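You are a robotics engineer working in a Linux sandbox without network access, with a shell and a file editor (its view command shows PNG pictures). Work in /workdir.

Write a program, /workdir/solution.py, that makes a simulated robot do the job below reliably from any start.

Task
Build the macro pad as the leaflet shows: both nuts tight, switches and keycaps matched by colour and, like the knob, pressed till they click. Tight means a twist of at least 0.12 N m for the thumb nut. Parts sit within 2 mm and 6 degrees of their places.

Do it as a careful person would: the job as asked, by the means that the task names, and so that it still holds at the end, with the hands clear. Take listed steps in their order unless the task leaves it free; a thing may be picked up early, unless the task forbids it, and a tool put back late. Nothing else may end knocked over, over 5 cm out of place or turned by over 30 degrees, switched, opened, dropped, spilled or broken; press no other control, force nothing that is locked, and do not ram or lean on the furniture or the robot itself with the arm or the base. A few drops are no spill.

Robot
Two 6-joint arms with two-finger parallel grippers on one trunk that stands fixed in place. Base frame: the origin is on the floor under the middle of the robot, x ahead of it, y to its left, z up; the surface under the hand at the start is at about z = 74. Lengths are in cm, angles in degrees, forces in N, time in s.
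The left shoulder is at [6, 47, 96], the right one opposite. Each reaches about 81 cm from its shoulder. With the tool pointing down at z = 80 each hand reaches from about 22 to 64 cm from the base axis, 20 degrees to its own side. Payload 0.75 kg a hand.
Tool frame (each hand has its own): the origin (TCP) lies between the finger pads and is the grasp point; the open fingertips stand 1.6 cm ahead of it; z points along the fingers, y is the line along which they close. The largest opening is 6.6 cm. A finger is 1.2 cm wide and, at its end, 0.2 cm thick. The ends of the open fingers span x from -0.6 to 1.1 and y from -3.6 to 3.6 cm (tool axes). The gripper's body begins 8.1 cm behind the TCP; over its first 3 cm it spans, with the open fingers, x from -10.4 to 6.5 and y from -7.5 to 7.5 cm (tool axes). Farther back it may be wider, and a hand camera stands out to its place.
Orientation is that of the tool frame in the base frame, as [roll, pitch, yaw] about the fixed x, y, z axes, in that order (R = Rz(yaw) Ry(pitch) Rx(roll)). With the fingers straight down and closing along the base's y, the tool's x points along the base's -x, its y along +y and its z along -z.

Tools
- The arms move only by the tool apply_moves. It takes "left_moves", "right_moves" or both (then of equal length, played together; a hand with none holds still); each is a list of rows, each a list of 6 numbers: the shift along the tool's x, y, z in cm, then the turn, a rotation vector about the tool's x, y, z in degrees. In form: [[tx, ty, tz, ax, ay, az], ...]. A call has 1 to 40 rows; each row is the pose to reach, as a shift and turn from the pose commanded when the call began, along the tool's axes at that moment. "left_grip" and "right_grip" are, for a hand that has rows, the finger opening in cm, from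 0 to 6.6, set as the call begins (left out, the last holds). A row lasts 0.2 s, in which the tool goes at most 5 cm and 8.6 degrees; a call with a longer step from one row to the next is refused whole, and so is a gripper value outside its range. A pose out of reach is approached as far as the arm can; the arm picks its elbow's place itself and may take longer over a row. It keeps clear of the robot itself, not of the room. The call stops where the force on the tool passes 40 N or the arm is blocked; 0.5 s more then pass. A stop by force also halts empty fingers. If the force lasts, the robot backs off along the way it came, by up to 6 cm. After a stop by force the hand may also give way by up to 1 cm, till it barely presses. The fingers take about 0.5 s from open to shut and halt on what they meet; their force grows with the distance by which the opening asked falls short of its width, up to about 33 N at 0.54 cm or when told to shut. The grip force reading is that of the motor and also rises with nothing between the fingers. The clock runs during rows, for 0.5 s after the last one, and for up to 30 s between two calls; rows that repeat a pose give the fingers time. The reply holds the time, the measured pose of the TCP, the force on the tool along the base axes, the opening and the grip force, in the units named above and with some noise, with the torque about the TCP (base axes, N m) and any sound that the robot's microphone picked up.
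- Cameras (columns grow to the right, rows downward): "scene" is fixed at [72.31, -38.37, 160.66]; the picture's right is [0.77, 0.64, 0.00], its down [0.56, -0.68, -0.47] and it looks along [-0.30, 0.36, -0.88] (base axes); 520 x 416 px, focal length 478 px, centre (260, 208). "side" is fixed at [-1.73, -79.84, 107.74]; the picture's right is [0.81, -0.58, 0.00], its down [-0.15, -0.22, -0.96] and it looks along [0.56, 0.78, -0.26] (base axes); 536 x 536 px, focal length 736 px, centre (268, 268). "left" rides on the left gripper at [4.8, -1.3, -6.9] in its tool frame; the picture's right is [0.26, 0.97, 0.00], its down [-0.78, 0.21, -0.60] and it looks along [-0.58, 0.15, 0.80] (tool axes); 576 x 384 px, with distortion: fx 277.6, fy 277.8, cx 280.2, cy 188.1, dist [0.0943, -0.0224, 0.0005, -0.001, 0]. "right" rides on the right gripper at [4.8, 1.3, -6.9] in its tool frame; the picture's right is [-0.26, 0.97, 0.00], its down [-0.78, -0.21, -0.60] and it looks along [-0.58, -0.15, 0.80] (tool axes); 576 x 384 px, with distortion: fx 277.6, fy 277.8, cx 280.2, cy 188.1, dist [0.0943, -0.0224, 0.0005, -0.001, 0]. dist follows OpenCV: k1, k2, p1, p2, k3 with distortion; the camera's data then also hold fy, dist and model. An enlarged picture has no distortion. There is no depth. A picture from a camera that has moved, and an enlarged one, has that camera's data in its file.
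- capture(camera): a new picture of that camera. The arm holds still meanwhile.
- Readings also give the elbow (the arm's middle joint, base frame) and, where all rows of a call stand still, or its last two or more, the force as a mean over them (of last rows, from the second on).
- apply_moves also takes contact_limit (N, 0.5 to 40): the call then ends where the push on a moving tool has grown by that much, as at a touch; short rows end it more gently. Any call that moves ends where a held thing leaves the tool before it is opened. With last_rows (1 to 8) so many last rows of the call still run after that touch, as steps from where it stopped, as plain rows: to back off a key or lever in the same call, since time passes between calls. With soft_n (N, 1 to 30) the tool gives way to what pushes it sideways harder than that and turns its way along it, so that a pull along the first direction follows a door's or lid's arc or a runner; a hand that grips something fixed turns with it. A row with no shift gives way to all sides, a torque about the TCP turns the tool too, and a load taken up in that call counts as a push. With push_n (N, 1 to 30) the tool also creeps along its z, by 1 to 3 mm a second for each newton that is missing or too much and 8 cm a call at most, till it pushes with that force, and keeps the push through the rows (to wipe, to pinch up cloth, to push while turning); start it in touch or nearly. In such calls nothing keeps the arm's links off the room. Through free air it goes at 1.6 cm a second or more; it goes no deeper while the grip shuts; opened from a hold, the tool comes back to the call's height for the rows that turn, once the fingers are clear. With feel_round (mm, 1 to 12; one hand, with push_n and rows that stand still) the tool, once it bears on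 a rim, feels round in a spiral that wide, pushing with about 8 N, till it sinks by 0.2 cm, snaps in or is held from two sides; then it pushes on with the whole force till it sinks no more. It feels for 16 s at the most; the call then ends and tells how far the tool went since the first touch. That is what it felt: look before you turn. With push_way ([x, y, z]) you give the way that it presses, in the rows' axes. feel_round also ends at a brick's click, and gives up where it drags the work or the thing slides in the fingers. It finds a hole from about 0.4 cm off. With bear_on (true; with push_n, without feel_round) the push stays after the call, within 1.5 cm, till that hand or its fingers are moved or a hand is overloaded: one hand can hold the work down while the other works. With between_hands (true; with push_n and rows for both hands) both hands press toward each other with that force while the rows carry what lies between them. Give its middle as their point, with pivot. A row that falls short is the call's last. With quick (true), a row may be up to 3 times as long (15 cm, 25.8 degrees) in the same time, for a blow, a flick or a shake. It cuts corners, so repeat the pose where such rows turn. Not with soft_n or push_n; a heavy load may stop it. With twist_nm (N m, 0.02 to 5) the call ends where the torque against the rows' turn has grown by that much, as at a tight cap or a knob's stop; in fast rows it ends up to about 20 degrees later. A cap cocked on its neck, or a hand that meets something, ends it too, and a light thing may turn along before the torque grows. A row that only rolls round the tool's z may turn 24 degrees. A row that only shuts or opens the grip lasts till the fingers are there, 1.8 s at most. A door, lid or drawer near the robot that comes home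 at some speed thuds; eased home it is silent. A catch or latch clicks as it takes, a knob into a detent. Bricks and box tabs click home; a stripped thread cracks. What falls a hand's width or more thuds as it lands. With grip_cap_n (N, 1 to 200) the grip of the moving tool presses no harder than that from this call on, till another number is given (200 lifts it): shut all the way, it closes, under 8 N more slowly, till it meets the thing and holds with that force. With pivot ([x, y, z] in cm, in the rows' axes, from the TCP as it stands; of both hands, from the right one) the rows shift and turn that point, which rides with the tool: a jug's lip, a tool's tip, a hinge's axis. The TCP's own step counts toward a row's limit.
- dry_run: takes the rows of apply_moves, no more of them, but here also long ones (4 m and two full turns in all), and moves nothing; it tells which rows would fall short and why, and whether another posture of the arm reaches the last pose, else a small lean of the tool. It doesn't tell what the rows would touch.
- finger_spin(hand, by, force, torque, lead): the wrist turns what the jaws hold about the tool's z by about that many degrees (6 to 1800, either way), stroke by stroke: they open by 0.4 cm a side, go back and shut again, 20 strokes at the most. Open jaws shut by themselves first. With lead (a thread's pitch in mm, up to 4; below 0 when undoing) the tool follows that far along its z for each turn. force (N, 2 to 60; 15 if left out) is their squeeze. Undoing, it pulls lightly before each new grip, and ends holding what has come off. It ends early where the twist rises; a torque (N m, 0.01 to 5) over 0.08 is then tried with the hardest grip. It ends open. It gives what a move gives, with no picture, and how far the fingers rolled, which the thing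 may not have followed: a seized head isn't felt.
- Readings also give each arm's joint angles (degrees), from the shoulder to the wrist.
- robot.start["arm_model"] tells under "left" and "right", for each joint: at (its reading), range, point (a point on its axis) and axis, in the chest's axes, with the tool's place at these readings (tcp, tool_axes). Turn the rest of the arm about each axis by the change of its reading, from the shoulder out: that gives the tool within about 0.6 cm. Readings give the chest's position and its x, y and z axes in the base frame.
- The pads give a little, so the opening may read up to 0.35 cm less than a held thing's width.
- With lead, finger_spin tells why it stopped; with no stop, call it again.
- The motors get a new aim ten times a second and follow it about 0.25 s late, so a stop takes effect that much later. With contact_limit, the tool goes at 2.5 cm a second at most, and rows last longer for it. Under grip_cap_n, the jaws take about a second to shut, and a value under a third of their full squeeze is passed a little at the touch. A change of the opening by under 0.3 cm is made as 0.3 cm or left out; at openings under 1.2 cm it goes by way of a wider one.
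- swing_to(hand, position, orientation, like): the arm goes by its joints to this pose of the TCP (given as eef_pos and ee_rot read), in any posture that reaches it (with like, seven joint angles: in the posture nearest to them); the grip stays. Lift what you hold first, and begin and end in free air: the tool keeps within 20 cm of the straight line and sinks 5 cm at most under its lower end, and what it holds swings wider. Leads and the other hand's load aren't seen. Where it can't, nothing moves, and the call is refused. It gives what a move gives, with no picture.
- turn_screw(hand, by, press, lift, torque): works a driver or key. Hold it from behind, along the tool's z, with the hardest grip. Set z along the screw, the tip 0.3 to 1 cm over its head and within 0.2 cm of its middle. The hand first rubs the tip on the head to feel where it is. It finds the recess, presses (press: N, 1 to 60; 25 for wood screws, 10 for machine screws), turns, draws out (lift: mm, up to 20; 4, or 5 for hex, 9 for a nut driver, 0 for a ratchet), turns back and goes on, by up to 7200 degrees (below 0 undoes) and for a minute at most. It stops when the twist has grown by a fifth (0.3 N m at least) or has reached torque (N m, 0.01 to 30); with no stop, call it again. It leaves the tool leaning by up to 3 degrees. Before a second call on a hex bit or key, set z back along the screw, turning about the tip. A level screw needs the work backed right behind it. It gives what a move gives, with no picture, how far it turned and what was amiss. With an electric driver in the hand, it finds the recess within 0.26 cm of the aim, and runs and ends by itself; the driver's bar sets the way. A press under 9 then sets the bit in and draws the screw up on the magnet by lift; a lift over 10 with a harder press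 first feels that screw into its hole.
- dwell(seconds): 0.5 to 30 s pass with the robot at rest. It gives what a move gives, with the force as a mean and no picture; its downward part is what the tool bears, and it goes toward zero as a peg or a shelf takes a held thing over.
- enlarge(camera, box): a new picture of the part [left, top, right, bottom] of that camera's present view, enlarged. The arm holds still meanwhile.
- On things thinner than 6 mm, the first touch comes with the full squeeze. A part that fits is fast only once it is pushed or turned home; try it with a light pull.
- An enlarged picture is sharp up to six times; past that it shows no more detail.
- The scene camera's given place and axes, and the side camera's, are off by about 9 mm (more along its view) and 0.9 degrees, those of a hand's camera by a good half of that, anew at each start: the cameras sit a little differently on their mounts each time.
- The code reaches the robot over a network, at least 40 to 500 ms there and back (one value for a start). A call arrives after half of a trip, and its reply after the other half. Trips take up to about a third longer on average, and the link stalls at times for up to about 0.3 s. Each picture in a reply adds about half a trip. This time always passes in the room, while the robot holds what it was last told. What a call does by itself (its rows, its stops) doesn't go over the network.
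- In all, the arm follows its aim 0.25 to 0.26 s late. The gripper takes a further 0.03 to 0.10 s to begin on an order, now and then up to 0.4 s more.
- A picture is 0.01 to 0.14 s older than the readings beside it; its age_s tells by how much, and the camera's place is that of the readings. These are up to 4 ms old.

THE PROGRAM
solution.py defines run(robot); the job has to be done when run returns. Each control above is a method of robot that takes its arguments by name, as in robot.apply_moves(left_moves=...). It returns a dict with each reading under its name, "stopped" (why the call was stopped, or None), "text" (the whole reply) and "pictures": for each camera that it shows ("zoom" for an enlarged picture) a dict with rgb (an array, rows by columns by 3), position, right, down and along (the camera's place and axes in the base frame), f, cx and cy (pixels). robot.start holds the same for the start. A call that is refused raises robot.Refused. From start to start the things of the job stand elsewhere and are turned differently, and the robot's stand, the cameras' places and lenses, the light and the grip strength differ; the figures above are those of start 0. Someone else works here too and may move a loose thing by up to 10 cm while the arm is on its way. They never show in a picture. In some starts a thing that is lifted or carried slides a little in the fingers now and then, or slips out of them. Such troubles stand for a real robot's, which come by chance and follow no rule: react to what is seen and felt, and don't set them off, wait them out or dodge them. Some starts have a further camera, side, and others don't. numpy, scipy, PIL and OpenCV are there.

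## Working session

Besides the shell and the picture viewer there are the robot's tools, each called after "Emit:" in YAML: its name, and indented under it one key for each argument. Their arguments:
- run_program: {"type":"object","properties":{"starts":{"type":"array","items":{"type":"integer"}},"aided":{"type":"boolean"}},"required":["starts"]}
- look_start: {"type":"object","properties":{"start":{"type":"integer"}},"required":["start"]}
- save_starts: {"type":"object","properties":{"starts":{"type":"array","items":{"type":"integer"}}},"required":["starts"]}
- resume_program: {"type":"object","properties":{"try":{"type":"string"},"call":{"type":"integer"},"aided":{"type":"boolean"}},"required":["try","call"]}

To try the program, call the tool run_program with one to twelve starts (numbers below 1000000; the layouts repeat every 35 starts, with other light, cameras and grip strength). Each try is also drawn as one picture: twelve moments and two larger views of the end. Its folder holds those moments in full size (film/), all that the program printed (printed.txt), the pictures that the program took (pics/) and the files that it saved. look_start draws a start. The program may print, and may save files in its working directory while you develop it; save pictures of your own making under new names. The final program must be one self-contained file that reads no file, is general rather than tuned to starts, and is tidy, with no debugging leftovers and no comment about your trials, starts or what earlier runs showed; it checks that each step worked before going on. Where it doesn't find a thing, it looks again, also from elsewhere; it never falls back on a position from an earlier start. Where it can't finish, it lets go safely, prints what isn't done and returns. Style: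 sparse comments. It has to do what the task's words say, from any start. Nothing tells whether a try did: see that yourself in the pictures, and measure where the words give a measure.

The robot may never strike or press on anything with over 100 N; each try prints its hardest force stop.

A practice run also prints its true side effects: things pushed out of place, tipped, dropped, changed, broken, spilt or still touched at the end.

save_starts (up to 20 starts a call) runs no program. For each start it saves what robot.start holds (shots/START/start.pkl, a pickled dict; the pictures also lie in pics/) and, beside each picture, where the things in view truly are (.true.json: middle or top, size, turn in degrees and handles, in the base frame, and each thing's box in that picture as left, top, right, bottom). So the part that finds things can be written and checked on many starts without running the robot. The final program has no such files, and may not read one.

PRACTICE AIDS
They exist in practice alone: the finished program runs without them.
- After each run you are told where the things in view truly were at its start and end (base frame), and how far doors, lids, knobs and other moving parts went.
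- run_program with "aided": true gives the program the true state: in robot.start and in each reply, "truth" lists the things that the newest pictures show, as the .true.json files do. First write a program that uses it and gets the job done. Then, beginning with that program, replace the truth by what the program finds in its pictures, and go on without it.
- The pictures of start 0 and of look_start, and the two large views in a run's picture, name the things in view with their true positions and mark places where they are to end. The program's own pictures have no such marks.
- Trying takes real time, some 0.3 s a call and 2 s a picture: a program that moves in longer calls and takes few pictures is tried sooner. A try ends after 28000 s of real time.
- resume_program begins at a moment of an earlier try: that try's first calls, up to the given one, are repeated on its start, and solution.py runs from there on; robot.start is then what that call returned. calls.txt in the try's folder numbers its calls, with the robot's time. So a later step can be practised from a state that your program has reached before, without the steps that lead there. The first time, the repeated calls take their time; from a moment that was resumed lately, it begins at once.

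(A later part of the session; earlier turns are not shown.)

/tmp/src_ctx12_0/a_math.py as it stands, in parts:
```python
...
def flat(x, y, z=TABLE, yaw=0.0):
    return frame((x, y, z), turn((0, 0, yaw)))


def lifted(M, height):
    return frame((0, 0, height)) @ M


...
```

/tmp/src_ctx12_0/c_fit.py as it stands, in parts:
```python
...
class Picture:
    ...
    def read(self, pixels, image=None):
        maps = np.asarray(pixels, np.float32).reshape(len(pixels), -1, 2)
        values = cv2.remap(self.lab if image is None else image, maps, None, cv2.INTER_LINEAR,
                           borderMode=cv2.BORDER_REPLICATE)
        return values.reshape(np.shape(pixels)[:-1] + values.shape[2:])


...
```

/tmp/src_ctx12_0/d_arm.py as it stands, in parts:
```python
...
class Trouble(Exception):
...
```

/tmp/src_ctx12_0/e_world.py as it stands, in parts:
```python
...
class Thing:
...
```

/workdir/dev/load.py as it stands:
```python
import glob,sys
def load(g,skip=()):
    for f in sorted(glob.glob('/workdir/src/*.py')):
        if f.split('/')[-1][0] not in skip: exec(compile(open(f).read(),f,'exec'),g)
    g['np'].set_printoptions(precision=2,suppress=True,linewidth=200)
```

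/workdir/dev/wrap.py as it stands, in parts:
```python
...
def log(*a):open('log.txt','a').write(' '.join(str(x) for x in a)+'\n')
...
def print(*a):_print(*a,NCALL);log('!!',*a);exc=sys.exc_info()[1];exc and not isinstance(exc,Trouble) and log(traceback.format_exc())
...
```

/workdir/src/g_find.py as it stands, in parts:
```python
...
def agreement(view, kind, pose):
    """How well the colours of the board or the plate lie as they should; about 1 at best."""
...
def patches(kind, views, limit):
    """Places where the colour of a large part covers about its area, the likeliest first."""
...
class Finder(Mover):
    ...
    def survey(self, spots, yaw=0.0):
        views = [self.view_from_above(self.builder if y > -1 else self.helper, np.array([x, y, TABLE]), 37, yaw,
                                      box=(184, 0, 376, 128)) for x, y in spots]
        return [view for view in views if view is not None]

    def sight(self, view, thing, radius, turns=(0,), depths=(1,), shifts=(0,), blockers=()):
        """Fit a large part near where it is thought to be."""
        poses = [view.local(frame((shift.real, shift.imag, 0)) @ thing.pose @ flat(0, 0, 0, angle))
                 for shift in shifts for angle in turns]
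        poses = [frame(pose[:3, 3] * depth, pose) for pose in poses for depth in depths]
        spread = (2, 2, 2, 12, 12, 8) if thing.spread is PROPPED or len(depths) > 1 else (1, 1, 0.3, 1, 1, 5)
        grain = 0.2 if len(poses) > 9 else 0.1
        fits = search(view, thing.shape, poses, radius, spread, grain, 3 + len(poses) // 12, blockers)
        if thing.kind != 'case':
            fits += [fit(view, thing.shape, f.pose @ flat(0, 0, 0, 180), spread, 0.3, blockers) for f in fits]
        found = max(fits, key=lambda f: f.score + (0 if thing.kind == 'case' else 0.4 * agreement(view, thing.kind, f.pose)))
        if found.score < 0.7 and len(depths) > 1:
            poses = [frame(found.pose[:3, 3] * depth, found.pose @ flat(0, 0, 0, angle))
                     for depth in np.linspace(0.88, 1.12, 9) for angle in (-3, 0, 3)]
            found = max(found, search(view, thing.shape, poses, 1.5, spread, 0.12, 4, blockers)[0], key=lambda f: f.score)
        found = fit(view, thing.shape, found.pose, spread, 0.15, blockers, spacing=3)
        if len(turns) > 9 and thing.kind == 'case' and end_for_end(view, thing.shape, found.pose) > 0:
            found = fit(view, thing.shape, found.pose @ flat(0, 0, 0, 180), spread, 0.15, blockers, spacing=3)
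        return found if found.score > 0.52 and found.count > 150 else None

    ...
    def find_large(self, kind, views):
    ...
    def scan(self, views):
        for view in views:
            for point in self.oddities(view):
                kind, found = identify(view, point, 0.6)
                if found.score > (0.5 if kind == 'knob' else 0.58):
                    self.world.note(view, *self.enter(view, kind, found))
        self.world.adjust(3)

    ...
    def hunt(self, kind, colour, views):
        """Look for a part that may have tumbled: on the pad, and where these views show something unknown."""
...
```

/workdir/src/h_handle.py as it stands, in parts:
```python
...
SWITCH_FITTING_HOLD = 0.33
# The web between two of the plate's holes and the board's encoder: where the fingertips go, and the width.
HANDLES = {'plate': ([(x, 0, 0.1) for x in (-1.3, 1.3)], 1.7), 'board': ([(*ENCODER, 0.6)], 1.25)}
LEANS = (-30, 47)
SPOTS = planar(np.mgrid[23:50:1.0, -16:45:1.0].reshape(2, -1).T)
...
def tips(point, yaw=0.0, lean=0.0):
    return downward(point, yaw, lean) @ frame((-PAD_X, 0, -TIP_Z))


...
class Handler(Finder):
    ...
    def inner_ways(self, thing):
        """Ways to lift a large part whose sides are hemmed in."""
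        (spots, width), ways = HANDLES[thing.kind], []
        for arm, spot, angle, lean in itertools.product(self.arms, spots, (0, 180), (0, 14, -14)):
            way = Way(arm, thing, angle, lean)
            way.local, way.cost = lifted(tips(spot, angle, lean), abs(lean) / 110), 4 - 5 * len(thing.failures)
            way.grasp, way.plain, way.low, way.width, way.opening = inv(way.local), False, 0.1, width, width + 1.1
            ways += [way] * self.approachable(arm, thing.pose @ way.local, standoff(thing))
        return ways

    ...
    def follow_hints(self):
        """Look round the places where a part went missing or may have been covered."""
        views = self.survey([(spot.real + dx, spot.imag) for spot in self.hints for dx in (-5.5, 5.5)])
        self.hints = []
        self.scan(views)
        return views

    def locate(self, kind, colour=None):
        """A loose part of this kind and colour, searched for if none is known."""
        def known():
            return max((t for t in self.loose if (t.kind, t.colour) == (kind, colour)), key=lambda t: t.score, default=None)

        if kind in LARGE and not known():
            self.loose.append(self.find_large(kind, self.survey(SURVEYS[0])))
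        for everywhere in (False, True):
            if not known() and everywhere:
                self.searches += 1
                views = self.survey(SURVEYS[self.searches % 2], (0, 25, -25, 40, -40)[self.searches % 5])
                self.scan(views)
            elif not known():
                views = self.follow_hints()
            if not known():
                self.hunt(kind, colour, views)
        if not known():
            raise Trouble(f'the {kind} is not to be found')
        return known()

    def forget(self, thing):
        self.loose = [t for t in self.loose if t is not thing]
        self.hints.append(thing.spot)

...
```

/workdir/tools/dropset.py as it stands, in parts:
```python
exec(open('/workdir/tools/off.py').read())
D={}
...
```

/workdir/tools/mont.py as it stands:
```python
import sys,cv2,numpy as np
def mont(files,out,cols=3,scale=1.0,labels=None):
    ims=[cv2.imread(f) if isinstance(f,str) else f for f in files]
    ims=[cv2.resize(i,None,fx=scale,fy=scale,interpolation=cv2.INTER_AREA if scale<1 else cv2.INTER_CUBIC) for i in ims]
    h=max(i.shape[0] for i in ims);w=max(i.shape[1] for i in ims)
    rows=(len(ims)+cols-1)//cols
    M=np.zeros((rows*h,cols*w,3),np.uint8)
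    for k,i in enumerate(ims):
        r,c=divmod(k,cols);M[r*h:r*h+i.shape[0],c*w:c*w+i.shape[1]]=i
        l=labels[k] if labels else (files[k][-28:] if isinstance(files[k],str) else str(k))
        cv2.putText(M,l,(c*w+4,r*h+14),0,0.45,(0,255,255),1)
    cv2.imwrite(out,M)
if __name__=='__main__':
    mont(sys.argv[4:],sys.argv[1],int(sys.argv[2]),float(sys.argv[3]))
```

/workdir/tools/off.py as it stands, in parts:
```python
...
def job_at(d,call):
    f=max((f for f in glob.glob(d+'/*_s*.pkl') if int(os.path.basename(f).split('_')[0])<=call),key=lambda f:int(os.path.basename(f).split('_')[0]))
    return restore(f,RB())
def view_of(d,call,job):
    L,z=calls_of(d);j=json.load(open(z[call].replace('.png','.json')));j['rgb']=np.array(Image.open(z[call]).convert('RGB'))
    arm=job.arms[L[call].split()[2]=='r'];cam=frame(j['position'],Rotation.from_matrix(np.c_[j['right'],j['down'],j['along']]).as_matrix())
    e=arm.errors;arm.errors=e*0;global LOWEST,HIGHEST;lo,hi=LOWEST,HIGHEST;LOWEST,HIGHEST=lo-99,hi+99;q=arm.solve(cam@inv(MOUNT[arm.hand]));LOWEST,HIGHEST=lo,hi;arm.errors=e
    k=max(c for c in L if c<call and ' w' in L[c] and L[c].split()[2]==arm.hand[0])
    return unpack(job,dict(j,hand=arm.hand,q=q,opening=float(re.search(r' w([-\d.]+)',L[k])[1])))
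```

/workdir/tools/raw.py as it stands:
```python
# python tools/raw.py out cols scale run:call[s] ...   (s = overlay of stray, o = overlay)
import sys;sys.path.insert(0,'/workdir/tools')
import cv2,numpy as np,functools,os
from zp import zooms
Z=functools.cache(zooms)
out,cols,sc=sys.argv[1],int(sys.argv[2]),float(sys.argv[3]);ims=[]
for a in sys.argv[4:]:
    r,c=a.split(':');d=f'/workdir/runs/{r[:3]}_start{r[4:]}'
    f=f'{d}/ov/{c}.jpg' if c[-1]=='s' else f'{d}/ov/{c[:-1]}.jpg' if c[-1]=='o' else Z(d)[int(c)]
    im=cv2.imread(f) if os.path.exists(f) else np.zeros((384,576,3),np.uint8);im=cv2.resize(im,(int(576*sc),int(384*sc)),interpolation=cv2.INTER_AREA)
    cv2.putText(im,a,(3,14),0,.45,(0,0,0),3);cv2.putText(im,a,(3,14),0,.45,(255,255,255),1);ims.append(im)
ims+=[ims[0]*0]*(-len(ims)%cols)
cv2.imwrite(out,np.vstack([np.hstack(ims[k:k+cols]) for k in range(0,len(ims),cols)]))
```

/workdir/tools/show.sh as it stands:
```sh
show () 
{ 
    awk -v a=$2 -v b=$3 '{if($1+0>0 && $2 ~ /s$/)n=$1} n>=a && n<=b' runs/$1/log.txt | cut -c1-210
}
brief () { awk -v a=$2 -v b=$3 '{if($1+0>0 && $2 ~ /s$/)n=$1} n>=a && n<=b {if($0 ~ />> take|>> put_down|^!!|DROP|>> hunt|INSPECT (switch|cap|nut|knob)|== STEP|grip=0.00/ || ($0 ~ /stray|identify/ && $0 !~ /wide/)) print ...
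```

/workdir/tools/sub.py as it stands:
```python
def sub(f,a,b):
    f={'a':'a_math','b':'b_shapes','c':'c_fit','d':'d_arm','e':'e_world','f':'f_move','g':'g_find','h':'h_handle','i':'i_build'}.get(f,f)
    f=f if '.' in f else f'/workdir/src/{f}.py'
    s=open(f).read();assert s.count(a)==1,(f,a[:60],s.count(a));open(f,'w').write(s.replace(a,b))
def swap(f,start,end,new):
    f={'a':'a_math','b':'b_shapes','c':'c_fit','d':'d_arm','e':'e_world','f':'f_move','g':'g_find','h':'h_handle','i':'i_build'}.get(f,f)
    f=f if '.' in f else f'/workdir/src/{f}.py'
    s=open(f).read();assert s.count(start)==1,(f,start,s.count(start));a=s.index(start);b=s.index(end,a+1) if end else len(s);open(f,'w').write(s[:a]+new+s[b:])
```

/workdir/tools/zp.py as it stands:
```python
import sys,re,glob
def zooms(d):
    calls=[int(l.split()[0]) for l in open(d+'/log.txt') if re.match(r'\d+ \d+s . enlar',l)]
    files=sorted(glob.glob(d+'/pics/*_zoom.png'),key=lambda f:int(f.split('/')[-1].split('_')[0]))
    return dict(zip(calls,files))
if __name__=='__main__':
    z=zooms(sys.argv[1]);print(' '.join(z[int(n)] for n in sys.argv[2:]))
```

```bash
cd /workdir; python tools/raw.py /tmp/m.png 3 0.9 053_221:114o 053_221:120o 053_221:122o; . tools/show.sh; show 053_start221 100 135; cat tools/off.py; cat dev/driver.py; cat dev/resume.py; cat dev/resume.json
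```

```text
100 177s l apply 2r -> [45.51, 36.06, 77.35] F[0.6, -0.7, -0.5] Tz-0.02 w6.55 g0.1 
101 178s l apply 2r -> [45.41, 36.06, 77.07] F[-1.3, -0.1, 1.2] Tz0.04 w6.55 g0.0 
102 179s l apply 2r -> [45.43, 36.11, 76.81] F[-1.3, 0.0, 2.2] Tz0.01 w6.55 g0.0 
103 180s l apply 2r -> [45.42, 36.1, 76.56] F[-1.2, 0.5, 2.4] Tz0.0 w6.55 g0.0 
104 181s l apply 2r -> [45.51, 36.1, 76.48] F[0.1, 0.4, 2.1] Tz0.08 w6.55 g0.0 
      sink 0.02 [ 0.01  0.01 -0.02] [0.05 0.15 0.16]
105 183s l apply 3r grip=0.00 -> [45.52, 36.12, 76.46] F[-1.0, -0.1, 3.3] Tz-0.01 w5.11 g32.9 
106 184s l apply 5r -> [45.24, 36.13, 79.35] F[-1.5, 0.0, -2.2] Tz0.01 w5.11 g32.8 
<< take True
>> offer  [134]
107 186s l apply 6r -> [46.34, 33.92, 80.3] F[-4.8, 2.0, 0.7] Tz0.05 w5.11 g32.8 
108 187s l apply 3r grip=6.31 -> [48.55, 29.41, 80.33] F[-5.1, 1.6, 0.8] Tz0.09 w6.32 g0.0 
109 189s l apply 3r grip=0.00 -> [48.64, 29.35, 80.35] F[-3.9, 2.1, 1.2] Tz0.03 w0.0 g26.0 
## DROP board [47.95 31.66 80.47] 
!! the board: injected drop
>> recover [137]
110 190s l apply 1r -> [48.75, 29.3, 80.38] F[2.4, -0.6, -0.7] Tz-0.07 w0.0 g25.6 
111 191s l apply 2r grip=2.60 -> [48.7, 29.3, 80.39] F[-0.3, -0.8, -0.4] Tz0.04 w2.61 g0.1 
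112 193s l apply 6r -> [48.68, 29.32, 82.79] F[-0.7, 0.2, -2.4] Tz-0.03 w2.61 g0.0 
<< recover 
>> locate board [139]
<< locate board
113 196s l apply 16r grip=6.60 -> [47.11, 31.94, 102.6] F[0.0, -0.9, -3.0] Tz-0.03 w6.59 g0.1 
114 196s l enlar camera=left box=[94, 0, 463, 246] 
      search board 0.57 216 [  5.51   1.41   1.09  -5.16  -5.57 112.64] 
      fit board 0.57 217 [ 0.07 -0.01  0.14  2.6   0.07  0.11] 
      fit board 0.49 209 [ 0.01 -0.08  0.25 -1.05 -1.5  -0.43] 
      fit board 0.49 219 [ 0.    0.04 -0.05  2.52 -0.96  0.05] 
      fit board 0.5 184 [ 0.04  0.05 -0.18  9.08 -4.59  1.28] 
      fit board 0.5 202 [ 0.02 -0.02  0.02  4.84 -1.59 -0.8 ] 
      fit board 0.45 207 [-0.31 -0.14  0.98  0.28  4.68  0.61] 
      fit board 0.49 195 [ 0.    0.01 -0.03  3.25 -0.76 -0.31] 
      fit board 0.47 211 [-0.01  0.01 -0.08 -1.9  -2.28 -0.21] 
      fit board 0.5 192 [ 0.03  0.12 -0.12 -3.73  5.27  2.57] 
      fit board 0.45 209 [-0.08 -0.12  0.36 -5.28  1.57  0.61] 
      fit board 0.43 198 [ 0.   -0.14  0.29 -1.38  4.06  2.11] 
      fit board 0.44 232 [-0.01  0.06 -0.04  3.9   1.58  2.4 ] 
      fit board 0.4 222 [ 0.06 -0.    0.01  0.03  0.06  0.1 ] 
      fit board 0.48 226 [-0.3  -0.15  0.64 -0.15  1.3  -0.14] 
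      fit board 0.5 226 [-0.13 -0.07  0.89  6.39  5.65 -0.07] 
      fit board 0.43 218 [ 0.02  0.01  0.    0.43 -0.67 -0.  ] 
      fit board 0.42 220 [-0.35 -0.24  0.89 -0.03  2.53  1.08] 
      fit board 0.47 211 [-0.06 -0.12  0.51  3.48  3.42  1.5 ] 
      fit board 0.37 189 [-0.04  0.05  0.08  7.21 -0.23 -0.25] 
      fit board 0.45 170 [-0.05 -0.02  0.48 -2.82  3.12  0.13] 
      fit board 0.46 206 [-0.08 -0.    0.17  5.78 -0.83 -0.15] 
      fit board 0.37 184 [-0.18 -0.05  0.66 -3.29  1.32 -0.51] 
      fit board 0.28 175 [ 0.09  0.14 -0.26  9.24 -6.2   0.84] 
      fit board 0.3 214 [ 0.18 -0.3   0.89 -0.67 -7.11 -1.77] 
      fit board 0.39 202 [ 0.02  0.27 -0.66  5.37  1.44  1.28] 
      fit board 0.39 199 [ 0.04 -0.17  0.29  0.65  6.03  2.31] 
      search board 0.57 215 [ 1.3   0.69 -3.79 -3.54  0.36  3.23] 
      fit board 0.56 359 [-0.01 -0.02  0.07 -0.27  0.58  0.13] 
>> locate board [143]
<< locate board
>> locate board [143]
<< locate board
>> locate board [143]
<< locate board
>> locate board [143]
<< locate board
115 201s l apply 13r grip=6.60 -> [48.14, 14.51, 91.77] F[-6.9, 4.5, -1.1] Tz0.08 w6.59 g0.0 
116 201s l enlar camera=left box=[128, 0, 430, 201] 
      search case 0.79 506 [-0.02  0.   -0.01  0.21  0.13 15.91] 
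      fit case 0.79 845 [-0.    0.   -0.01  0.1   0.04  0.  ] 
>> locate board  [145]
<< locate board
117 206s l apply 23r grip=6.60 -> [47.52, 14.17, 84.04] F[1.2, -0.7, 1.3] Tz0.1 w6.59 g0.0 
118 206s l enlar camera=left box=[92, 0, 474, 254] 
      search case 0.85 368 [ 0.03  0.02  0.03  0.13 -0.19  0.09] 
      fit case 0.85 614 [-0.    0.   -0.    0.06 -0.05 -0.01] 
>> take board way(left a0 l0 sl0 p1 o6.5 c0.5 None) [149]
119 212s l apply 21r grip=6.53 -> [53.41, 29.65, 86.81] F[7.0, -1.2, -1.3] Tz-0.05 w6.59 g0.1 
120 212s l enlar camera=left box=[112, 0, 456, 229] 
      search board 0.45 334 [-0.97  0.42 -1.08 -4.78 -1.    4.74] 
      fit board 0.51 294 [ 0.07  0.02  0.1   1.66  0.29 -0.06] 
      fit board 0.34 350 [-0.37 -0.19 -0.76 -1.24  3.27  0.99] 
      fit board 0.33 318 [-0.14 -0.14 -0.56 -2.33  5.38 -1.04] 
      fit board 0.45 557 [ 0.02 -0.    0.01 -0.14 -0.01 -0.01] 
121 215s l apply 15r grip=6.60 -> [52.44, 32.37, 102.29] F[0.8, 0.3, -2.1] Tz-0.02 w6.59 g0.1 
122 215s l enlar camera=left box=[92, 0, 464, 247] 
      search board 0.58 239 [  0.82   0.76   0.22  -5.16  -5.2  113.15] 
      fit board 0.51 203 [-0.02  0.03  0.11  6.05  1.04 -0.28] 
      fit board 0.51 204 [-0.02  0.03 -0.1   3.01  0.93  0.  ] 
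      fit board 0.48 213 [ 0.04 -0.01 -0.38 -1.2  -5.2   0.03] 
      fit board 0.48 242 [-0.02  0.01 -0.04 -0.31 -2.53 -0.28] 
      fit board 0.44 220 [-0.06 -0.06  0.75 -3.42  0.75  0.01] 
      fit board 0.52 228 [-0.07  0.02  0.3   4.7   0.65 -0.03] 
      fit board 0.43 224 [-0.08 -0.07  0.61  2.56  5.43  0.92] 
      fit board 0.46 206 [-0.01  0.03  0.21  4.25 -1.98  0.18] 
      fit board 0.47 225 [-0.03  0.    0.41  6.97  3.03 -0.39] 
      fit board 0.42 227 [ 0.04 -0.08  0.29 -2.29  5.53  0.69] 
      fit board 0.41 202 [ 0.04  0.03  0.03  4.52 -4.27 -0.06] 
      fit board 0.37 226 [-0.02 -0.06  0.09 -4.74  2.15  0.27] 
      fit board 0.44 205 [ 0.01 -0.01 -0.05 -1.79  0.07  0.05] 
      fit board 0.49 227 [-0.19  0.22  0.91  0.97  3.85 -0.71] 
      fit board 0.49 226 [-0.18  0.12  0.93  1.9   4.76 -0.89] 
      fit board 0.41 243 [-0.01 -0.04  0.11 -1.58 -0.56 -0.1 ] 
      fit board 0.41 214 [-0.28 -0.1   1.29 -0.81  6.9  -0.3 ] 
      fit board 0.4 218 [ 0.1   0.05 -0.23  4.04 -2.84 -0.27] 
      fit board 0.45 203 [-0.02  0.01 -0.18  1.35 -2.81 -0.25] 
      fit board 0.32 231 [-0.06 -0.09  0.16 -2.23  2.14  1.01] 
      fit board 0.35 217 [-0.15 -0.08  0.58 -3.21  0.81 -0.8 ] 
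      fit board 0.38 205 [ 0.02 -0.03  0.27  1.9  -1.41 -0.  ] 
      fit board 0.42 229 [-0.03 -0.01  0.26 -2.26  1.79 -0.09] 
      fit board 0.3 215 [ 0.01 -0.17  0.25 -0.71 -2.73 -1.37] 
      fit board 0.4 234 [ 0.03  0.03 -0.06  2.33  0.67  1.16] 
      fit board 0.31 210 [ 0.06 -0.16  0.32 -1.94 -0.99 -0.59] 
      search board 0.57 250 [ 0.98 -0.06 -1.9  -9.08 -2.16  3.04] 
      fit board 0.57 417 [-0.   -0.02  0.06 -1.32  0.52  0.04] 
<< take False
>> locate board  [156]
<< locate board
123 223s l apply 32r grip=6.60 -> [47.51, 14.19, 84.15] F[1.0, -0.9, 2.1] Tz0.0 w6.59 g0.1 
124 223s l enlar camera=left box=[93, 0, 473, 253] 
      search case 0.86 367 [-0.02 -0.02  0.01  0.12 -0.05  0.03] 
      fit case 0.86 613 [-0.    0.   -0.    0.02 -0.02 -0.  ] 
>> take board way(left a0 l0 sl0 p1 o6.5 c0.5 None) [161]
125 229s l apply 24r grip=6.53 -> [54.27, 30.34, 87.67] F[6.5, -1.2, -1.0] Tz-0.04 w6.59 g0.1 
126 229s l enlar camera=left box=[114, 0, 458, 229] 
      search board 0.35 346 [-0.86  0.14 -0.35 -5.28  1.4   5.41] 
      fit board 0.41 318 [-0.14 -0.05 -0.22 -4.66  0.78 -0.21] 
      fit board 0.4 334 [ 0.08 -0.01  0.08 -1.63  0.45 -0.03] 
      fit board 0.31 314 [-0.2  -0.05 -0.54 -2.14  3.38 -0.67] 
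      fit board 0.41 552 [-0.04  0.01 -0.16 -0.17  1.22  0.19] 
127 233s l apply 14r grip=6.60 -> [52.49, 32.7, 102.36] F[-0.4, -0.1, -2.7] Tz-0.03 w6.59 g0.1 
128 233s l enlar camera=left box=[93, 0, 465, 247] 
      search board 0.56 206 [  0.61  -0.29   1.87  -1.28  -4.22 113.27] 
      fit board 0.51 212 [ 0.02 -0.01  0.07  0.69  2.28  0.37] 
      fit board 0.49 245 [ 0.04  0.    0.06  1.56 -3.02 -0.36] 
      fit board 0.45 253 [ 0.02  0.04 -0.13  1.67  0.29  0.39] 
      fit board 0.45 235 [ 0.03 -0.02  0.27  1.8  -1.92 -0.01] 
      fit board 0.44 208 [ 0.03  0.01  0.37 -2.38 -4.59  0.09] 
      fit board 0.53 238 [ 0.13  0.12 -0.5   3.19 -3.82 -1.24] 
      fit board 0.43 240 [-0.03 -0.03  0.16 -1.52  0.93  0.14] 
      fit board 0.43 224 [-0.16 -0.04  0.43 -2.27  1.91  0.08] 
      fit board 0.43 203 [ 0.05  0.    0.26  1.14 -3.63 -0.09] 
      fit board 0.42 179 [ 0.01 -0.02 -0.05 -2.44 -0.05 -0.41] 
      fit board 0.48 224 [ 0.06  0.03  0.11  4.9  -3.97  0.18] 
      fit board 0.39 244 [-0.06 -0.11  0.53 -4.02  3.63  0.62] 
      fit board 0.43 259 [-0.24 -0.16  0.54 -1.74  1.17  0.04] 
      fit board 0.41 214 [-0.13 -0.    0.39 -2.88  1.65 -0.46] 
      fit board 0.4 202 [ 0.02  0.    0.23  6.42 -5.72 -0.1 ] 
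      fit board 0.5 210 [-0.01  0.03  0.21  9.8   1.46  0.38] 
      fit board 0.42 244 [-0.06 -0.09  0.33  2.81  1.98  1.54] 
      fit board 0.46 241 [ 0.01  0.   -0.16 -2.2  -2.29 -0.1 ] 
      fit board 0.43 258 [-0.33 -0.19  0.81  2.06  2.09 -0.67] 
      fit board 0.33 226 [-0.1  -0.05  0.2  -1.39  2.52  0.24] 
      fit board 0.42 237 [-0.01 -0.03 -0.11 -3.61 -0.32 -0.49] 
      fit board 0.32 201 [ 0.07 -0.05  0.32 -2.6  -3.37 -0.5 ] 
      fit board 0.4 199 [-0.01 -0.02  0.11  0.55 -2.26 -0.33] 
      fit board 0.43 237 [-0.05 -0.19  0.6   2.99  4.23  2.03] 
      fit board 0.29 214 [ 0.01 -0.15  0.21 -1.16 -1.46 -0.37] 
      fit board 0.29 211 [-0.04 -0.05 -0.04 -0.22 -0.7  -0.05] 
      search board 0.56 252 [ 1.02  0.15 -2.01 -4.95 -2.92  2.79] 
      fit board 0.57 419 [ 0.    0.01 -0.01  0.34  0.05 -0.03] 
<< take False
>> locate board  [168]
<< locate board
129 241s l apply 32r grip=6.60 -> [47.64, 14.15, 84.27] F[0.9, -0.5, 1.9] Tz0.08 w6.59 g0.1 
130 241s l enlar camera=left box=[92, 0, 469, 251] 
      search case 0.86 369 [-0.01  0.01  0.    0.1  -0.02 -0.01] 
      fit case 0.87 617 [-0.    0.    0.    0.06 -0.05 -0.01] 
>> take board way(left a0 l0 sl0 p1 o6.5 c0.5 None) [174]
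131 246s l apply 21r grip=6.53 -> [54.19, 30.47, 87.75] F[7.3, -2.9, -1.6] Tz-0.04 w6.59 g0.1 
132 246s l enlar camera=left box=[115, 0, 457, 227] 
      search board 0.36 349 [-0.91  0.45 -0.33 -0.13  1.17  5.05] 
      fit board 0.42 331 [-0.05 -0.    0.03 -0.51 -1.33  0.06] 
      fit board 0.39 323 [-0.09 -0.04 -0.16 -3.4   0.68 -0.31] 
      fit board 0.32 310 [ 0.05 -0.02  0.08 -1.63  0.08 -0.05] 
      fit board 0.42 555 [-0.01 -0.   -0.02 -0.74  0.06  0.01] 
133 250s l apply 14r grip=6.60 -> [52.59, 32.66, 102.32] F[1.6, 0.1, -2.6] Tz-0.06 w6.59 g0.1 
134 250s l enlar camera=left box=[93, 0, 464, 247] 
      search board 0.58 199 [  0.66   0.46   0.35  -5.6   -7.62 112.96] 
      fit board 0.48 206 [-0.   -0.03  0.09 -3.57 -0.61  0.11] 
      fit board 0.5 211 [ 0.   -0.01  0.27 -2.63  4.35  0.06] 
      fit board 0.47 243 [ 0.    0.04 -0.18  2.57 -3.8  -0.5 ] 
      fit board 0.44 206 [-0.01  0.01  0.19  1.14  0.3  -0.02] 
      fit board 0.49 225 [ 0.15  0.06 -0.18  6.85 -7.49 -0.25] 
      fit board 0.47 205 [-0.03  0.03 -0.01  4.05 -5.61 -0.98] 
      fit board 0.44 234 [-0.09 -0.04  0.26  0.06  1.32  0.06] 
      fit board 0.49 238 [-0.01  0.04 -0.26  2.31  2.49 -0.  ] 
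      fit board 0.51 229 [-0.06  0.03  0.3   5.15  0.28 -0.02] 
      fit board 0.43 199 [ 0.02  0.02 -0.14  1.68 -2.68 -0.36] 
      fit board 0.44 223 [-0.06 -0.08  0.25 -2.03  1.25  0.  ] 
      fit board 0.42 205 [ 0.03 -0.01  0.69  9.37 -5.2   0.14] 
      fit board 0.47 225 [-0.08  0.05  0.48  2.64  1.67 -0.77] 
      fit board 0.37 216 [-0.15 -0.09  0.68  2.66  3.99  1.07] 
      fit board 0.44 242 [-0.04  0.07 -0.23  4.14 -4.1  -0.63] 
      fit board 0.46 246 [ 0.23  0.17 -0.51  6.83 -6.93  0.11] 
      fit board 0.45 239 [-0.13 -0.33  1.01  3.02  1.59 -1.21] 
      fit board 0.42 226 [ 0.02 -0.07  0.27 -3.89  4.65  0.61] 
      fit board 0.44 237 [-0.05 -0.03  0.05  0.92 -0.84  0.37] 
      fit board 0.4 220 [ 0.04 -0.   -0.05 -0.46 -2.31 -0.38] 
      fit board 0.4 204 [-0.03  0.01 -0.02  6.39 -0.8   0.37] 
      fit board 0.45 267 [-0.23 -0.16  0.68 -4.12  0.94  0.38] 
      fit board 0.29 221 [ 0.    0.02 -0.06  0.81  3.86  0.71] 
      fit board 0.27 219 [-0.01 -0.18  0.31  0.64 -4.34 -1.94] 
      fit board 0.29 212 [-0.01 -0.08  0.02 -1.8  -0.5  -0.22] 
      fit board 0.4 233 [ 0.07  0.02  0.04  4.83 -1.85  0.35] 
      search board 0.56 225 [-1.58 -0.01 -1.9  -3.02 -1.35  2.64] 
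      fit board 0.61 437 [-0.    0.01 -0.   -1.33 -0.73  0.12] 
<< take False
>> locate board  [180]
<< locate board
135 258s l apply 32r grip=6.60 -> [47.46, 14.24, 84.09] F[2.0, -0.7, 1.7] Tz0.04 w6.59 g0.0 
import sys,glob,os;sys.path[:0]=['/workdir/dev','/workdir/tools']
from load import load;load(globals());os.chdir('/tmp');RAW={k:globals()[k] for k in('fit','search','identify','end_for_end')};exec(open('/workdir/dev/wrap.py').read());globals().update(RAW);os.chdir('/workdir');print=_print;log=lambda *a:None
from mont import mont
class RB:start={}
def survey_of(d):
    job=restore(d+'/job.pkl',RB());return job,[[unpack(job,v) for v in s] for s in pickle.load(open(d+'/survey.pkl','rb'))]
import json
from zp import zooms
from PIL import Image
@functools.cache
def calls_of(d):
    return {int(l.split()[0]):l for l in open(d+'/log.txt') if re.match(r'\d+ \d+s ',l)},zooms(d)
def job_at(d,call):
    f=max((f for f in glob.glob(d+'/*_s*.pkl') if int(os.path.basename(f).split('_')[0])<=call),key=lambda f:int(os.path.basename(f).split('_')[0]))
    return restore(f,RB())
def view_of(d,call,job):
    L,z=calls_of(d);j=json.load(open(z[call].replace('.png','.json')));j['rgb']=np.array(Image.open(z[call]).convert('RGB'))
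    arm=job.arms[L[call].split()[2]=='r'];cam=frame(j['position'],Rotation.from_matrix(np.c_[j['right'],j['down'],j['along']]).as_matrix())
    e=arm.errors;arm.errors=e*0;global LOWEST,HIGHEST;lo,hi=LOWEST,HIGHEST;LOWEST,HIGHEST=lo-99,hi+99;q=arm.solve(cam@inv(MOUNT[arm.hand]));LOWEST,HIGHEST=lo,hi;arm.errors=e
    k=max(c for c in L if c<call and ' w' in L[c] and L[c].split()[2]==arm.hand[0])
    return unpack(job,dict(j,hand=arm.hand,q=q,opening=float(re.search(r' w([-\d.]+)',L[k])[1])))
import sys; sys.path.insert(0,'/workdir/dev')
from load import load; load(globals()); exec(open('/workdir/dev/wrap.py').read())
trace(Job,'take','put_down','tow','find_large','survey','offer','persist','recover','stroke','press')
def run(robot):
    drive(Job(robot))
import sys; sys.path.insert(0,'/workdir/dev')
from load import load; load(globals()); exec(open('/workdir/dev/wrap.py').read())
trace(Job,'take','put_down','tow','find_large','survey','offer','persist','recover','press','hunt','locate')
import json,glob
def run(robot):
    # picks the dump whose clock matches the resumed moment
    for f,name in json.load(open('/workdir/dev/resume.json')):
        register();j=pickle.load(open(f,'rb'))[0]
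        if np.allclose(j.state['left_eef_pos'],robot.start['left_eef_pos'],atol=0.1):break
    else:raise SystemExit('no dump')
    job=restore(f,robot);CAP[0]=NCALL[0]+500;a=next(s for s in job.steps() if s[0]==name)
    try:
        job.recover();print(job.persist(name,lambda again:a[1](True,*a[2:])));job.withdraw()
    except Cap:print('CAP')
[["/workdir/runs/050_start217/207_drop.pk","the plate"],["/workdir/runs/050_start207/183_drop.pk","the plate"],["/workdir/runs/050_start213/671_drop.pk","the knob"],["/workdir/runs/050_start211/642_drop.pk","the knob"]]
```

View /tmp/m.png

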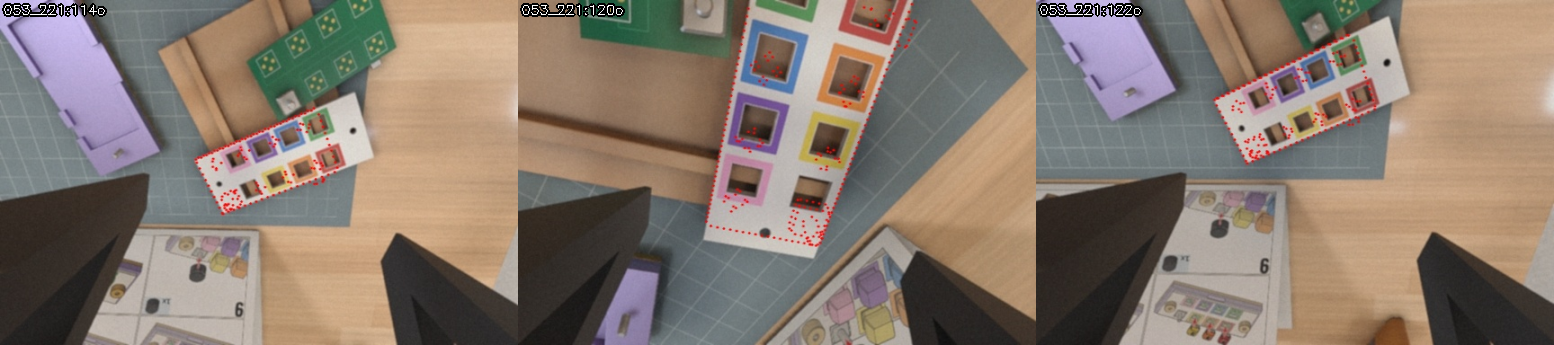

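```bash
cd /workdir; cat > /tmp/t1.py <<'E'
exec(open('/workdir/tools/off.py').read())
for d in sorted(glob.glob('runs/049_start*'))+['runs/053_start221']:
    L=open(d+'/log.txt').read().splitlines();n=0;out=[];pend=None
    for l in L:
        m=re.match(r'(\d+) \d+s . (\w+)',l)
        if m:
            n=int(m[1])
            if pend and m[2]=='enlar': out.append((pend,n));pend=None
        m=re.match(r'>> take (board|plate)',l)
        if m:pend=m[1]
    r=[]
    for kind,c in out[:4]:
        try:
            job=job_at(d,c);v=view_of(d,c,job);t=[t for t in job.loose if t.kind==kind][0]
            f=job.sight(v,t,1.5,(-5,0,5))
            r.append(f'{kind}@{c} '+('None' if f is None else f'{f.score:.2f}/{agreement(v,kind,f.pose):.2f}'))
        except Exception as e:r.append(f'{kind}@{c} err {e}')
    print(d,r)
d='runs/053_start221';job=job_at(d,114)
for c in(114,122):
    v=view_of(d,c,job);t=Thing('board',flat(48.6,29.4,75),spread=PROPPED)
    f=job.sight(v,t,4.5,range(0,180,9),(0.95,1),np.r_[0,7.5*np.exp(2j*np.pi*np.arange(6)/6)]);print(f and (f.score,agreement(v,'board',f.pose)), patches('board',[v],60)[:2])
E
python /tmp/t1.py
```

```text
runs/049_start180 ['board@125 0.88/0.74', 'plate@194 0.97/0.88']
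runs/049_start185 ['board@79 0.89/0.76', 'plate@110 0.98/0.93']
runs/049_start186 ['board@110 0.89/0.59', 'plate@139 0.98/0.95']
runs/049_start190 ['board@156 None', 'board@214 None', 'board@234 None', 'plate@271 0.98/0.97']
runs/049_start191 ['board@91 0.88/0.64', 'plate@116 0.97/0.96']
runs/049_start194 ['board@90 0.93/0.84', 'board@102 0.91/0.74', 'plate@132 0.97/1.00']
runs/049_start197 ['board@107 0.93/0.43', 'plate@164 0.98/0.98']
runs/049_start200 ['board@91 0.93/0.06', 'plate@122 0.98/0.95']
runs/049_start201 ['board@106 0.93/0.21', 'plate@136 0.98/0.97']
runs/049_start202 ['board@131 0.90/0.58', 'board@171 None', 'plate@204 0.97/0.97']
runs/049_start204 ['board@79 0.89/0.63', 'plate@107 0.98/0.95']
runs/049_start205 ['board@91 0.88/0.54', 'plate@117 0.98/0.96', 'plate@208 None']
runs/053_start221 ['board@96 0.86/0.60', 'board@120 None', 'board@126 None', 'board@132 None']
(0.5601806330474902, np.float64(0.05729932676506823)) [array([42.5 , 34.25, 74.  ]), array([49.25, 38.75, 74.  ])]
(0.5797249378596191, np.float64(0.04015473203959858)) [array([47.25, 33.75, 74.  ]), array([55.25, 33.5 , 74.  ])]
```

```bash
cd /workdir; . tools/show.sh; brief 053_start220 60 260 | head -60; ls runs/053_start220/*.pk*; brief 053_start227 200 520 | head -70
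```

```text
77: == STEP finding the parts True 77
79: >> take board way(left a0 l0 sl0 p1 o6.5 c0.6 None) [108]
88: 88 167s l apply 3r grip=0.00 -> [37.15, 43.42, 76.77] F[-2.4, 0.5, 4.2] Tz0.02 w5.12 g26.2 
92: 92 178s l apply 3r grip=0.00 -> [55.91, 24.82, 80.77] F[-4.1, 1.2, 1.2] Tz0.05 w0.0 g20.0 
92: ## DROP board [56.24 24.58 80.44] 
92: !! the board: injected drop
99: !! the board: no way to take the board
105: !! the board: no way to take the board
111: !! the board: no way to take the board
117: !! the board: no way to take the board
123: !! the board: no way to take the board
129: !! the board: no way to take the board
135: !! the board: no way to take the board
135: == STEP the board False 58
135: !! FAILED the board
139: !! end cpu 15 real 186
runs/053_start220/77_s1.pkl
runs/053_start220/92_drop.pk
204: >> take board way(left a180 l0 sl0 p1 o6.5 c0.5 None) [257]
212: 212 368s l apply 3r grip=0.00 -> [30.05, 34.74, 76.1] F[-2.3, -0.2, 3.7] Tz-0.01 w5.13 g24.1 
230: == STEP the board True 42
233: >> take plate way(left a0 l0 sl0 p1 o6.6 c0.7 None) [295]
246: 246 420s l apply 3r grip=0.00 -> [46.61, 29.59, 76.4] F[-0.5, 0.9, 3.1] Tz0.02 w5.71 g24.5 
250: 250 428s l apply 3r grip=0.00 -> [47.86, 10.82, 81.57] F[-3.4, 2.7, -0.7] Tz0.08 w5.72 g24.0 
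250: ## DROP plate [48.38 13.06 81.22] over pad
250: !! the plate: injected drop
252: >> put_down [318]
320: >> take plate way(left a0 l-28 sl28 p0 o6.6 c2.2 [28. 44.]) [413]
329: 329 574s l apply 3r grip=0.00 -> [23.93, 47.19, 75.5] F[-0.2, 2.8, 16.7] Tz-0.04 w5.71 g23.5 
330: >> put_down [423]
341: >> take plate way(left a0 l0 sl0 p1 o6.6 c0.0 None) [438]
350: 350 615s l apply 3r grip=0.00 -> [28.47, 43.53, 75.48] F[-8.0, -1.4, 18.4] Tz-0.03 w5.72 g23.9 
373: == STEP the plate True 143
373: >> take nut way(left a300 l0 sl0 p1 o3.1 c0.1 None) [482]
375: identify nut 0.73 225 [ 0.04 -0.08 0.23 0.01 0.4 -0.55] 
375: stray None nut 0.74 [30.27 2.75 74.55] tilt 0 
381: 381 664s l apply 3r grip=0.00 -> [30.32, 2.09, 75.76] F[-2.3, 3.7, 3.6] Tz0.02 w1.69 g24.6 
385: 385 672s l apply 3r grip=0.00 -> [50.24, 14.17, 82.18] F[-4.4, 2.8, 0.3] Tz0.01 w0.0 g18.8 
385: ## DROP nut [50.13 14.43 82.13] over pad
385: !! nut: injected drop
392: INSPECT nut 0.21 [ 0.01 -0.03 -0.32 1.73 -1.11 0.21] 
392: >> take nut way(left a315 l0 sl0 p1 o3.1 c0.0 None) [504]
394: identify nut 0.74 224 [ 0.03 -0.08 0.07 -0.11 0.29 -0.62] 
394: stray None nut 0.74 [37.79 19.19 74.55] tilt 0 
399: 399 696s l apply 3r grip=0.00 -> [38.0, 18.64, 75.73] F[-1.2, 0.9, 3.7] Tz-0.05 w1.67 g23.8 
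498: !! nut: the nut does not enter its place
500: >> put_down [653]
516: INSPECT nut 0.16 [-0.01 -0. 0.15 -0.42 -0.73 -0.4 ] 
516: >> take nut way(left a0 l0 sl0 p1 o3.1 c0.0 None) [674]
518: identify nut 0.75 226 [-0.18 0.1 0.05 -0.06 0.21 0.03] 
518: stray None nut 0.75 [38.11 18.87 74.55] tilt 0 
```

```bash
cd /workdir; cat > /tmp/t2.py <<'E'
import glob,re
for kind in('board','plate'):
  out=[]
  for d in sorted(glob.glob('runs/049_start*')+glob.glob('runs/053_start*')+glob.glob('runs/050_start*')):
    L=open(d+'/log.txt').read().splitlines();n=0;last=None;cnt=0
    for l in L+['0 0s']:
        m=re.match(r'(\d+) \d+s',l)
        if m:
            if last and cnt:out.append((last,d[5:8]+'_'+d[-3:],n))
            n=int(m[1]);last=None;cnt=0
        m=re.match(r'\s+fit %s ([\d.]+) (\d+)'%kind,l)
        if m:last=float(m[1])
        if re.match(r'\s+search %s'%kind,l):cnt=1
  print(kind,len(out),[o for o in sorted(out) if .5<o[0]<.76])
E
python /tmp/t2.py; python tools/raw.py /tmp/m.png 3 0.9 053_220:97o 053_227:392o 053_227:404o
```

```text
board 367 [(0.51, '053_218', 193), (0.51, '053_221', 174), (0.51, '053_221', 370), (0.51, '053_221', 478), (0.51, '053_221', 500), (0.52, '050_216', 482), (0.52, '053_218', 177), (0.52, '053_218', 181), (0.52, '053_218', 199), (0.52, '053_218', 209), (0.52, '053_221', 154), (0.52, '053_221', 272), (0.52, '053_221', 298), (0.52, '053_221', 516), (0.53, '053_218', 167), (0.53, '053_218', 222), (0.53, '053_221', 150), (0.53, '053_221', 268), (0.53, '053_221', 320), (0.54, '053_218', 205), (0.54, '053_221', 234), (0.54, '053_221', 480), (0.54, '053_221', 496), (0.54, '053_221', 512), (0.55, '053_218', 211), (0.55, '053_218', 216), (0.55, '053_221', 146), (0.55, '053_221', 156), (0.55, '053_221', 218), (0.55, '053_221', 222), (0.55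, '053_221', 246), (0.55, '053_221', 280), (0.55, '053_221', 356), (0.55, '053_221', 366), (0.55, '053_221', 376), (0.55, '053_221', 384), (0.55, '053_221', 390), (0.55, '053_221', 408), (0.55, '053_221', 438), (0.55, '053_221', 474), (0.55, '053_221', 492), (0.55, '053_221', 502), (0.55, '053_221', 508), (0.56, '053_221', 114), (0.56, '053_221', 290), (0.56, '053_221', 344), (0.56, '053_221', 450), (0.56, '053_221', 466), (0.57, '050_216', 129), (0.57, '053_218', 187), (0.57, '053_218', 195), (0.57, '053_221', 122), (0.57, '053_221', 128), (0.57, '053_221', 194), (0.57, '053_221', 264), (0.57, '053_221', 310), (0.57, '053_221', 316), (0.57, '053_221', 326), (0.57, '053_221', 362), (0.57, '053_221', 372), (0.57, '053_221', 420), (0.57, '053_221', 426), (0.57, '053_221', 456), (0.57, '053_221', 462), (0.58, '053_221', 140), (0.58, '053_221', 168), (0.58, '053_221', 176), (0.58, '053_221', 188), (0.58, '053_221', 212), (0.58, '053_221', 274), (0.58, '053_221', 332), (0.58, '053_221', 486), (0.59, '053_218', 183), (0.59, '053_221', 162), (0.59, '053_221', 204), (0.59, '053_221', 228), (0.59, '053_221', 240), (0.59, '053_221', 258), (0.59, '053_221', 396), (0.59, '053_221', 402), (0.59, '053_221', 414), (0.59, '053_221', 432), (0.59, '053_221', 444), (0.6, '053_221', 252), (0.6, '053_221', 286), (0.6, '053_221', 338), (0.61, '053_221', 134), (0.61, '053_221', 182), (0.61, '053_221', 200), (0.61, '053_221', 304), (0.61, '053_221', 350), (0.72, '050_211', 103), (0.75, '049_191', 77)]
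plate 217 [(0.52, '049_205', 194)]
```

View /tmp/m.png

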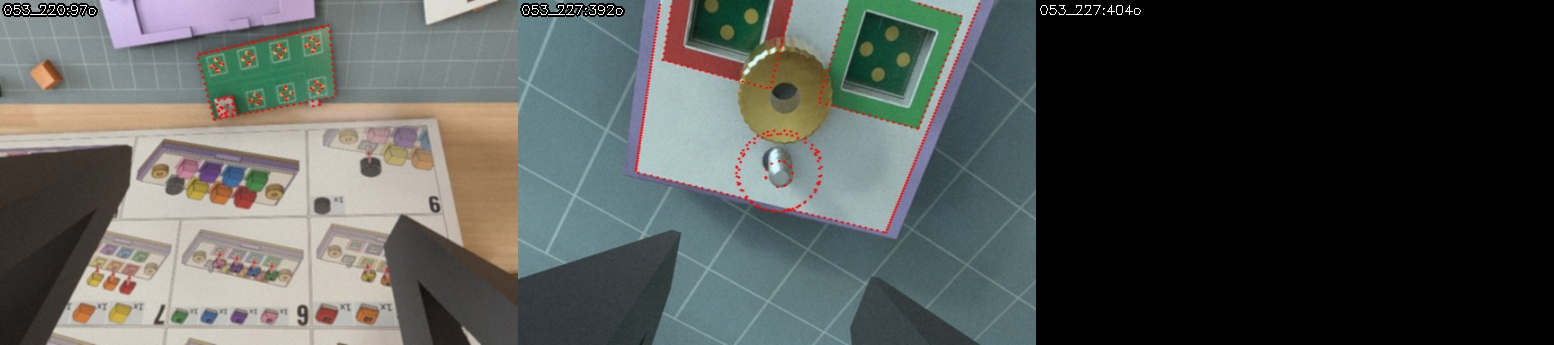

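```bash
cd /workdir; cp -r src /tmp/src_ctx13_0; cat > /tmp/e.py <<'E'
from sub import *
sub('g',"""        found = max(fits, key=lambda f: f.score + (0 if thing.kind == 'case' else 0.4 * agreement(view, thing.kind, f.pose)))
""","""
        def merit(found):
            return found.score + 0.4 * (0.4 if thing.kind == 'case' else agreement(view, thing.kind, found.pose))

        found = max(fits, key=merit)
""")
sub('g',"return found if found.score > 0.52 and found.count > 150 else None","return found if found.score > 0.52 and merit(found) > 0.68 and found.count > 150 else None")
sub('h',"""# The web between two of the plate's holes and the board's encoder: where the fingertips go, and the width.
HANDLES = {'plate': ([(x, 0, 0.1) for x in (-1.3, 1.3)], 1.7), 'board': ([(*ENCODER, 0.6)], 1.25)}
""","""# Webs between the plate's holes, and the board's encoder: where the fingertips go, their angle, and the width.
HANDLES = {'plate': [((x, 0, 0.1), 0, 1.7) for x in (-1.3, 1.3)] + [((0, y, 0.1), 90, 1.1) for y in (-1.6, 1.6)],
           'board': [((*ENCODER, 0.6), angle, 1.25) for angle in (0, 90)]}
""")
sub('h',"""        (spots, width), ways = HANDLES[thing.kind], []
        for arm, spot, angle, lean in itertools.product(self.arms, spots, (0, 180), (0, 14, -14)):
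            way = Way(arm, thing, angle, lean)
            way.local, way.cost = lifted(tips(spot, angle, lean), abs(lean) / 110), 4 - 5 * len(thing.failures)
""","""        ways = []
        for arm, (spot, angle, width), flip, lean in itertools.product(self.arms, HANDLES[thing.kind], (0, 180), (0, 14, -14, 28)):
            way = Way(arm, thing, flip, lean)
            way.local, way.cost = lifted(tips(spot, angle + flip, lean), abs(lean) / 110), 4 + angle / 90 - 5 * len(thing.failures)
""")
swap('h',"    def locate(self","    def forget(self",'''    def locate(self, kind, colour=None):
        """A loose part of this kind and colour, a fallen one first; any that is missing is searched for."""
        def known():
            return [t for t in self.loose if (t.kind, t.colour) == (kind, colour)]

        due = self.nuts.count(None) if kind == 'nut' else 1
        if kind in LARGE and not known():
            self.loose.append(self.find_large(kind, self.survey(SURVEYS[0])))
        for everywhere in (False, True):
            if len(known()) < due and everywhere:
                self.searches += 1
                views = self.survey(SURVEYS[self.searches % 2], (0, 25, -25, 40, -40)[self.searches % 5])
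                self.scan(views)
            elif len(known()) < due:
                views = self.follow_hints()
            if len(known()) < due:
                self.hunt(kind, colour, views)
        if not known():
            raise Trouble(f'the {kind} is not to be found')
        return max(known(), key=lambda t: (kind == 'nut' and t.spread is PROPPED, t.score))

''')
E
PYTHONPATH=tools python /tmp/e.py
ls runs/053_start221/*.pk runs/053_start227/*.pk runs/053_start223/*.pk; cat dev/droptest.py; grep -n "end cpu\|FAILED" runs/053_start*/log.txt
```

```text
runs/053_start221/1003_drop.pk
runs/053_start221/109_drop.pk
runs/053_start221/1179_drop.pk
runs/053_start221/1315_drop.pk
runs/053_start221/731_drop.pk
runs/053_start221/858_drop.pk
runs/053_start223/120_drop.pk
runs/053_start223/282_drop.pk
runs/053_start223/351_drop.pk
runs/053_start223/462_drop.pk
runs/053_start223/609_drop.pk
runs/053_start223/689_drop.pk
runs/053_start223/786_drop.pk
runs/053_start223/926_drop.pk
runs/053_start227/1451_drop.pk
runs/053_start227/1536_drop.pk
runs/053_start227/1714_drop.pk
runs/053_start227/250_drop.pk
runs/053_start227/385_drop.pk
import sys; sys.path.insert(0,'/workdir/dev')
from load import load; load(globals()); exec(open('/workdir/dev/wrap.py').read())
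trace(Job,'take','put_down','tow','find_large','survey','offer','persist','recover','press','hunt','locate')
DUE=[None];JOB=[None]
_follow=Arm.follow
def follow(s,path,**k):
    job=JOB[0]
    if DUE[0] is not None and job.held is not None and SEAT[0] is not None and len(path)>12:
        P=[s.tool(q) for q in path];over=[job.pad.margin(planar(p[:3,3]))<0.1 for p in P]
        ks=[i for i in range(3,len(path)-1) if over[i]==DUE[0]] or [len(path)-2]
        i=int(RNG.choice(ks));DUE[0]=None;_follow(s,path[:i-1],**k);s.play(path[i-1:i+2],grip=s.reading('width')+1.2);s.stay(0,3)
        log('## DROP',job.held,P[i][:3,3],'over pad'*bool(over[i]));dump(job,f'{NCALL[0]}_drop.pk');raise Trouble('injected drop')
    return _follow(s,path,**k)
Arm.follow=follow
def nut(job,again,end):
    arm,seat,heights=job.builder,frame((*STUDS[end],DECK)),(0,.25,.5,.75)
    job.begin(again,seat,1)
    if not again or job.inspect('nut',seat,heights) is None:
        job.fetch('nut',None,seat);job.offer(seat);job.let_go(1.0)
    h=job.inspect('nut',seat,heights)
    if h is None:raise Trouble('nut not on stud')
    job.nuts[end]=True;job.mount('nut',lifted(seat,h))
def run(robot):
    global RNG
    job=JOB[0]=Job(robot);RNG=np.random.default_rng(int(abs(robot.start['left_eef_pos'][0])*1000))
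    st=list(job.steps());st=st[:3]+[('nut',functools.partial(nut,job),0)]+st[5:8]+st[12:14]+st[19:]
    try:
        for k,a in enumerate(st):
            if k:dump(job,f'{NCALL[0]}_s{k}.pkl')
            SEAT[0]=None;DUE[0]=bool(RNG.random()<0.4) if k and RNG.random()<(1 if a[0]=='the knob' else 0.6 if k<3 else 0.8) else None
            n=NCALL[0];ok=job.persist(*a);log('== STEP',a[0],ok,NCALL[0]-n)
            if not ok:
                print('FAILED',a[0]);DUE[0]=None
                if k<3:break
                job.recover()
            if not k:listing(job)
        job.withdraw()
    except Cap:print('CAP')
    print('end cpu',round(time.process_time()),'real',round(time.time()-T0))
runs/053_start215/log.txt:1551:!! end cpu 62 real 1308
runs/053_start218/log.txt:2104:!! end cpu 102 real 1668
runs/053_start219/log.txt:1754:!! end cpu 95 real 1405
runs/053_start220/log.txt:548:!! FAILED the board
runs/053_start220/log.txt:555:!! end cpu 15 real 186
runs/053_start221/log.txt:4707:!! end cpu 180 real 2119
runs/053_start222/log.txt:1680:!! end cpu 91 real 1506
runs/053_start223/log.txt:1694:!! end cpu 81 real 1506
runs/053_start224/log.txt:1338:!! end cpu 38 real 1166
runs/053_start225/log.txt:1679:!! end cpu 61 real 1197
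runs/053_start226/log.txt:1767:!! end cpu 162 real 1664
runs/053_start227/log.txt:1848:!! FAILED nut
runs/053_start227/log.txt:2735:!! end cpu 97 real 2523
runs/053_start228/log.txt:1637:!! end cpu 56 real 1241
```

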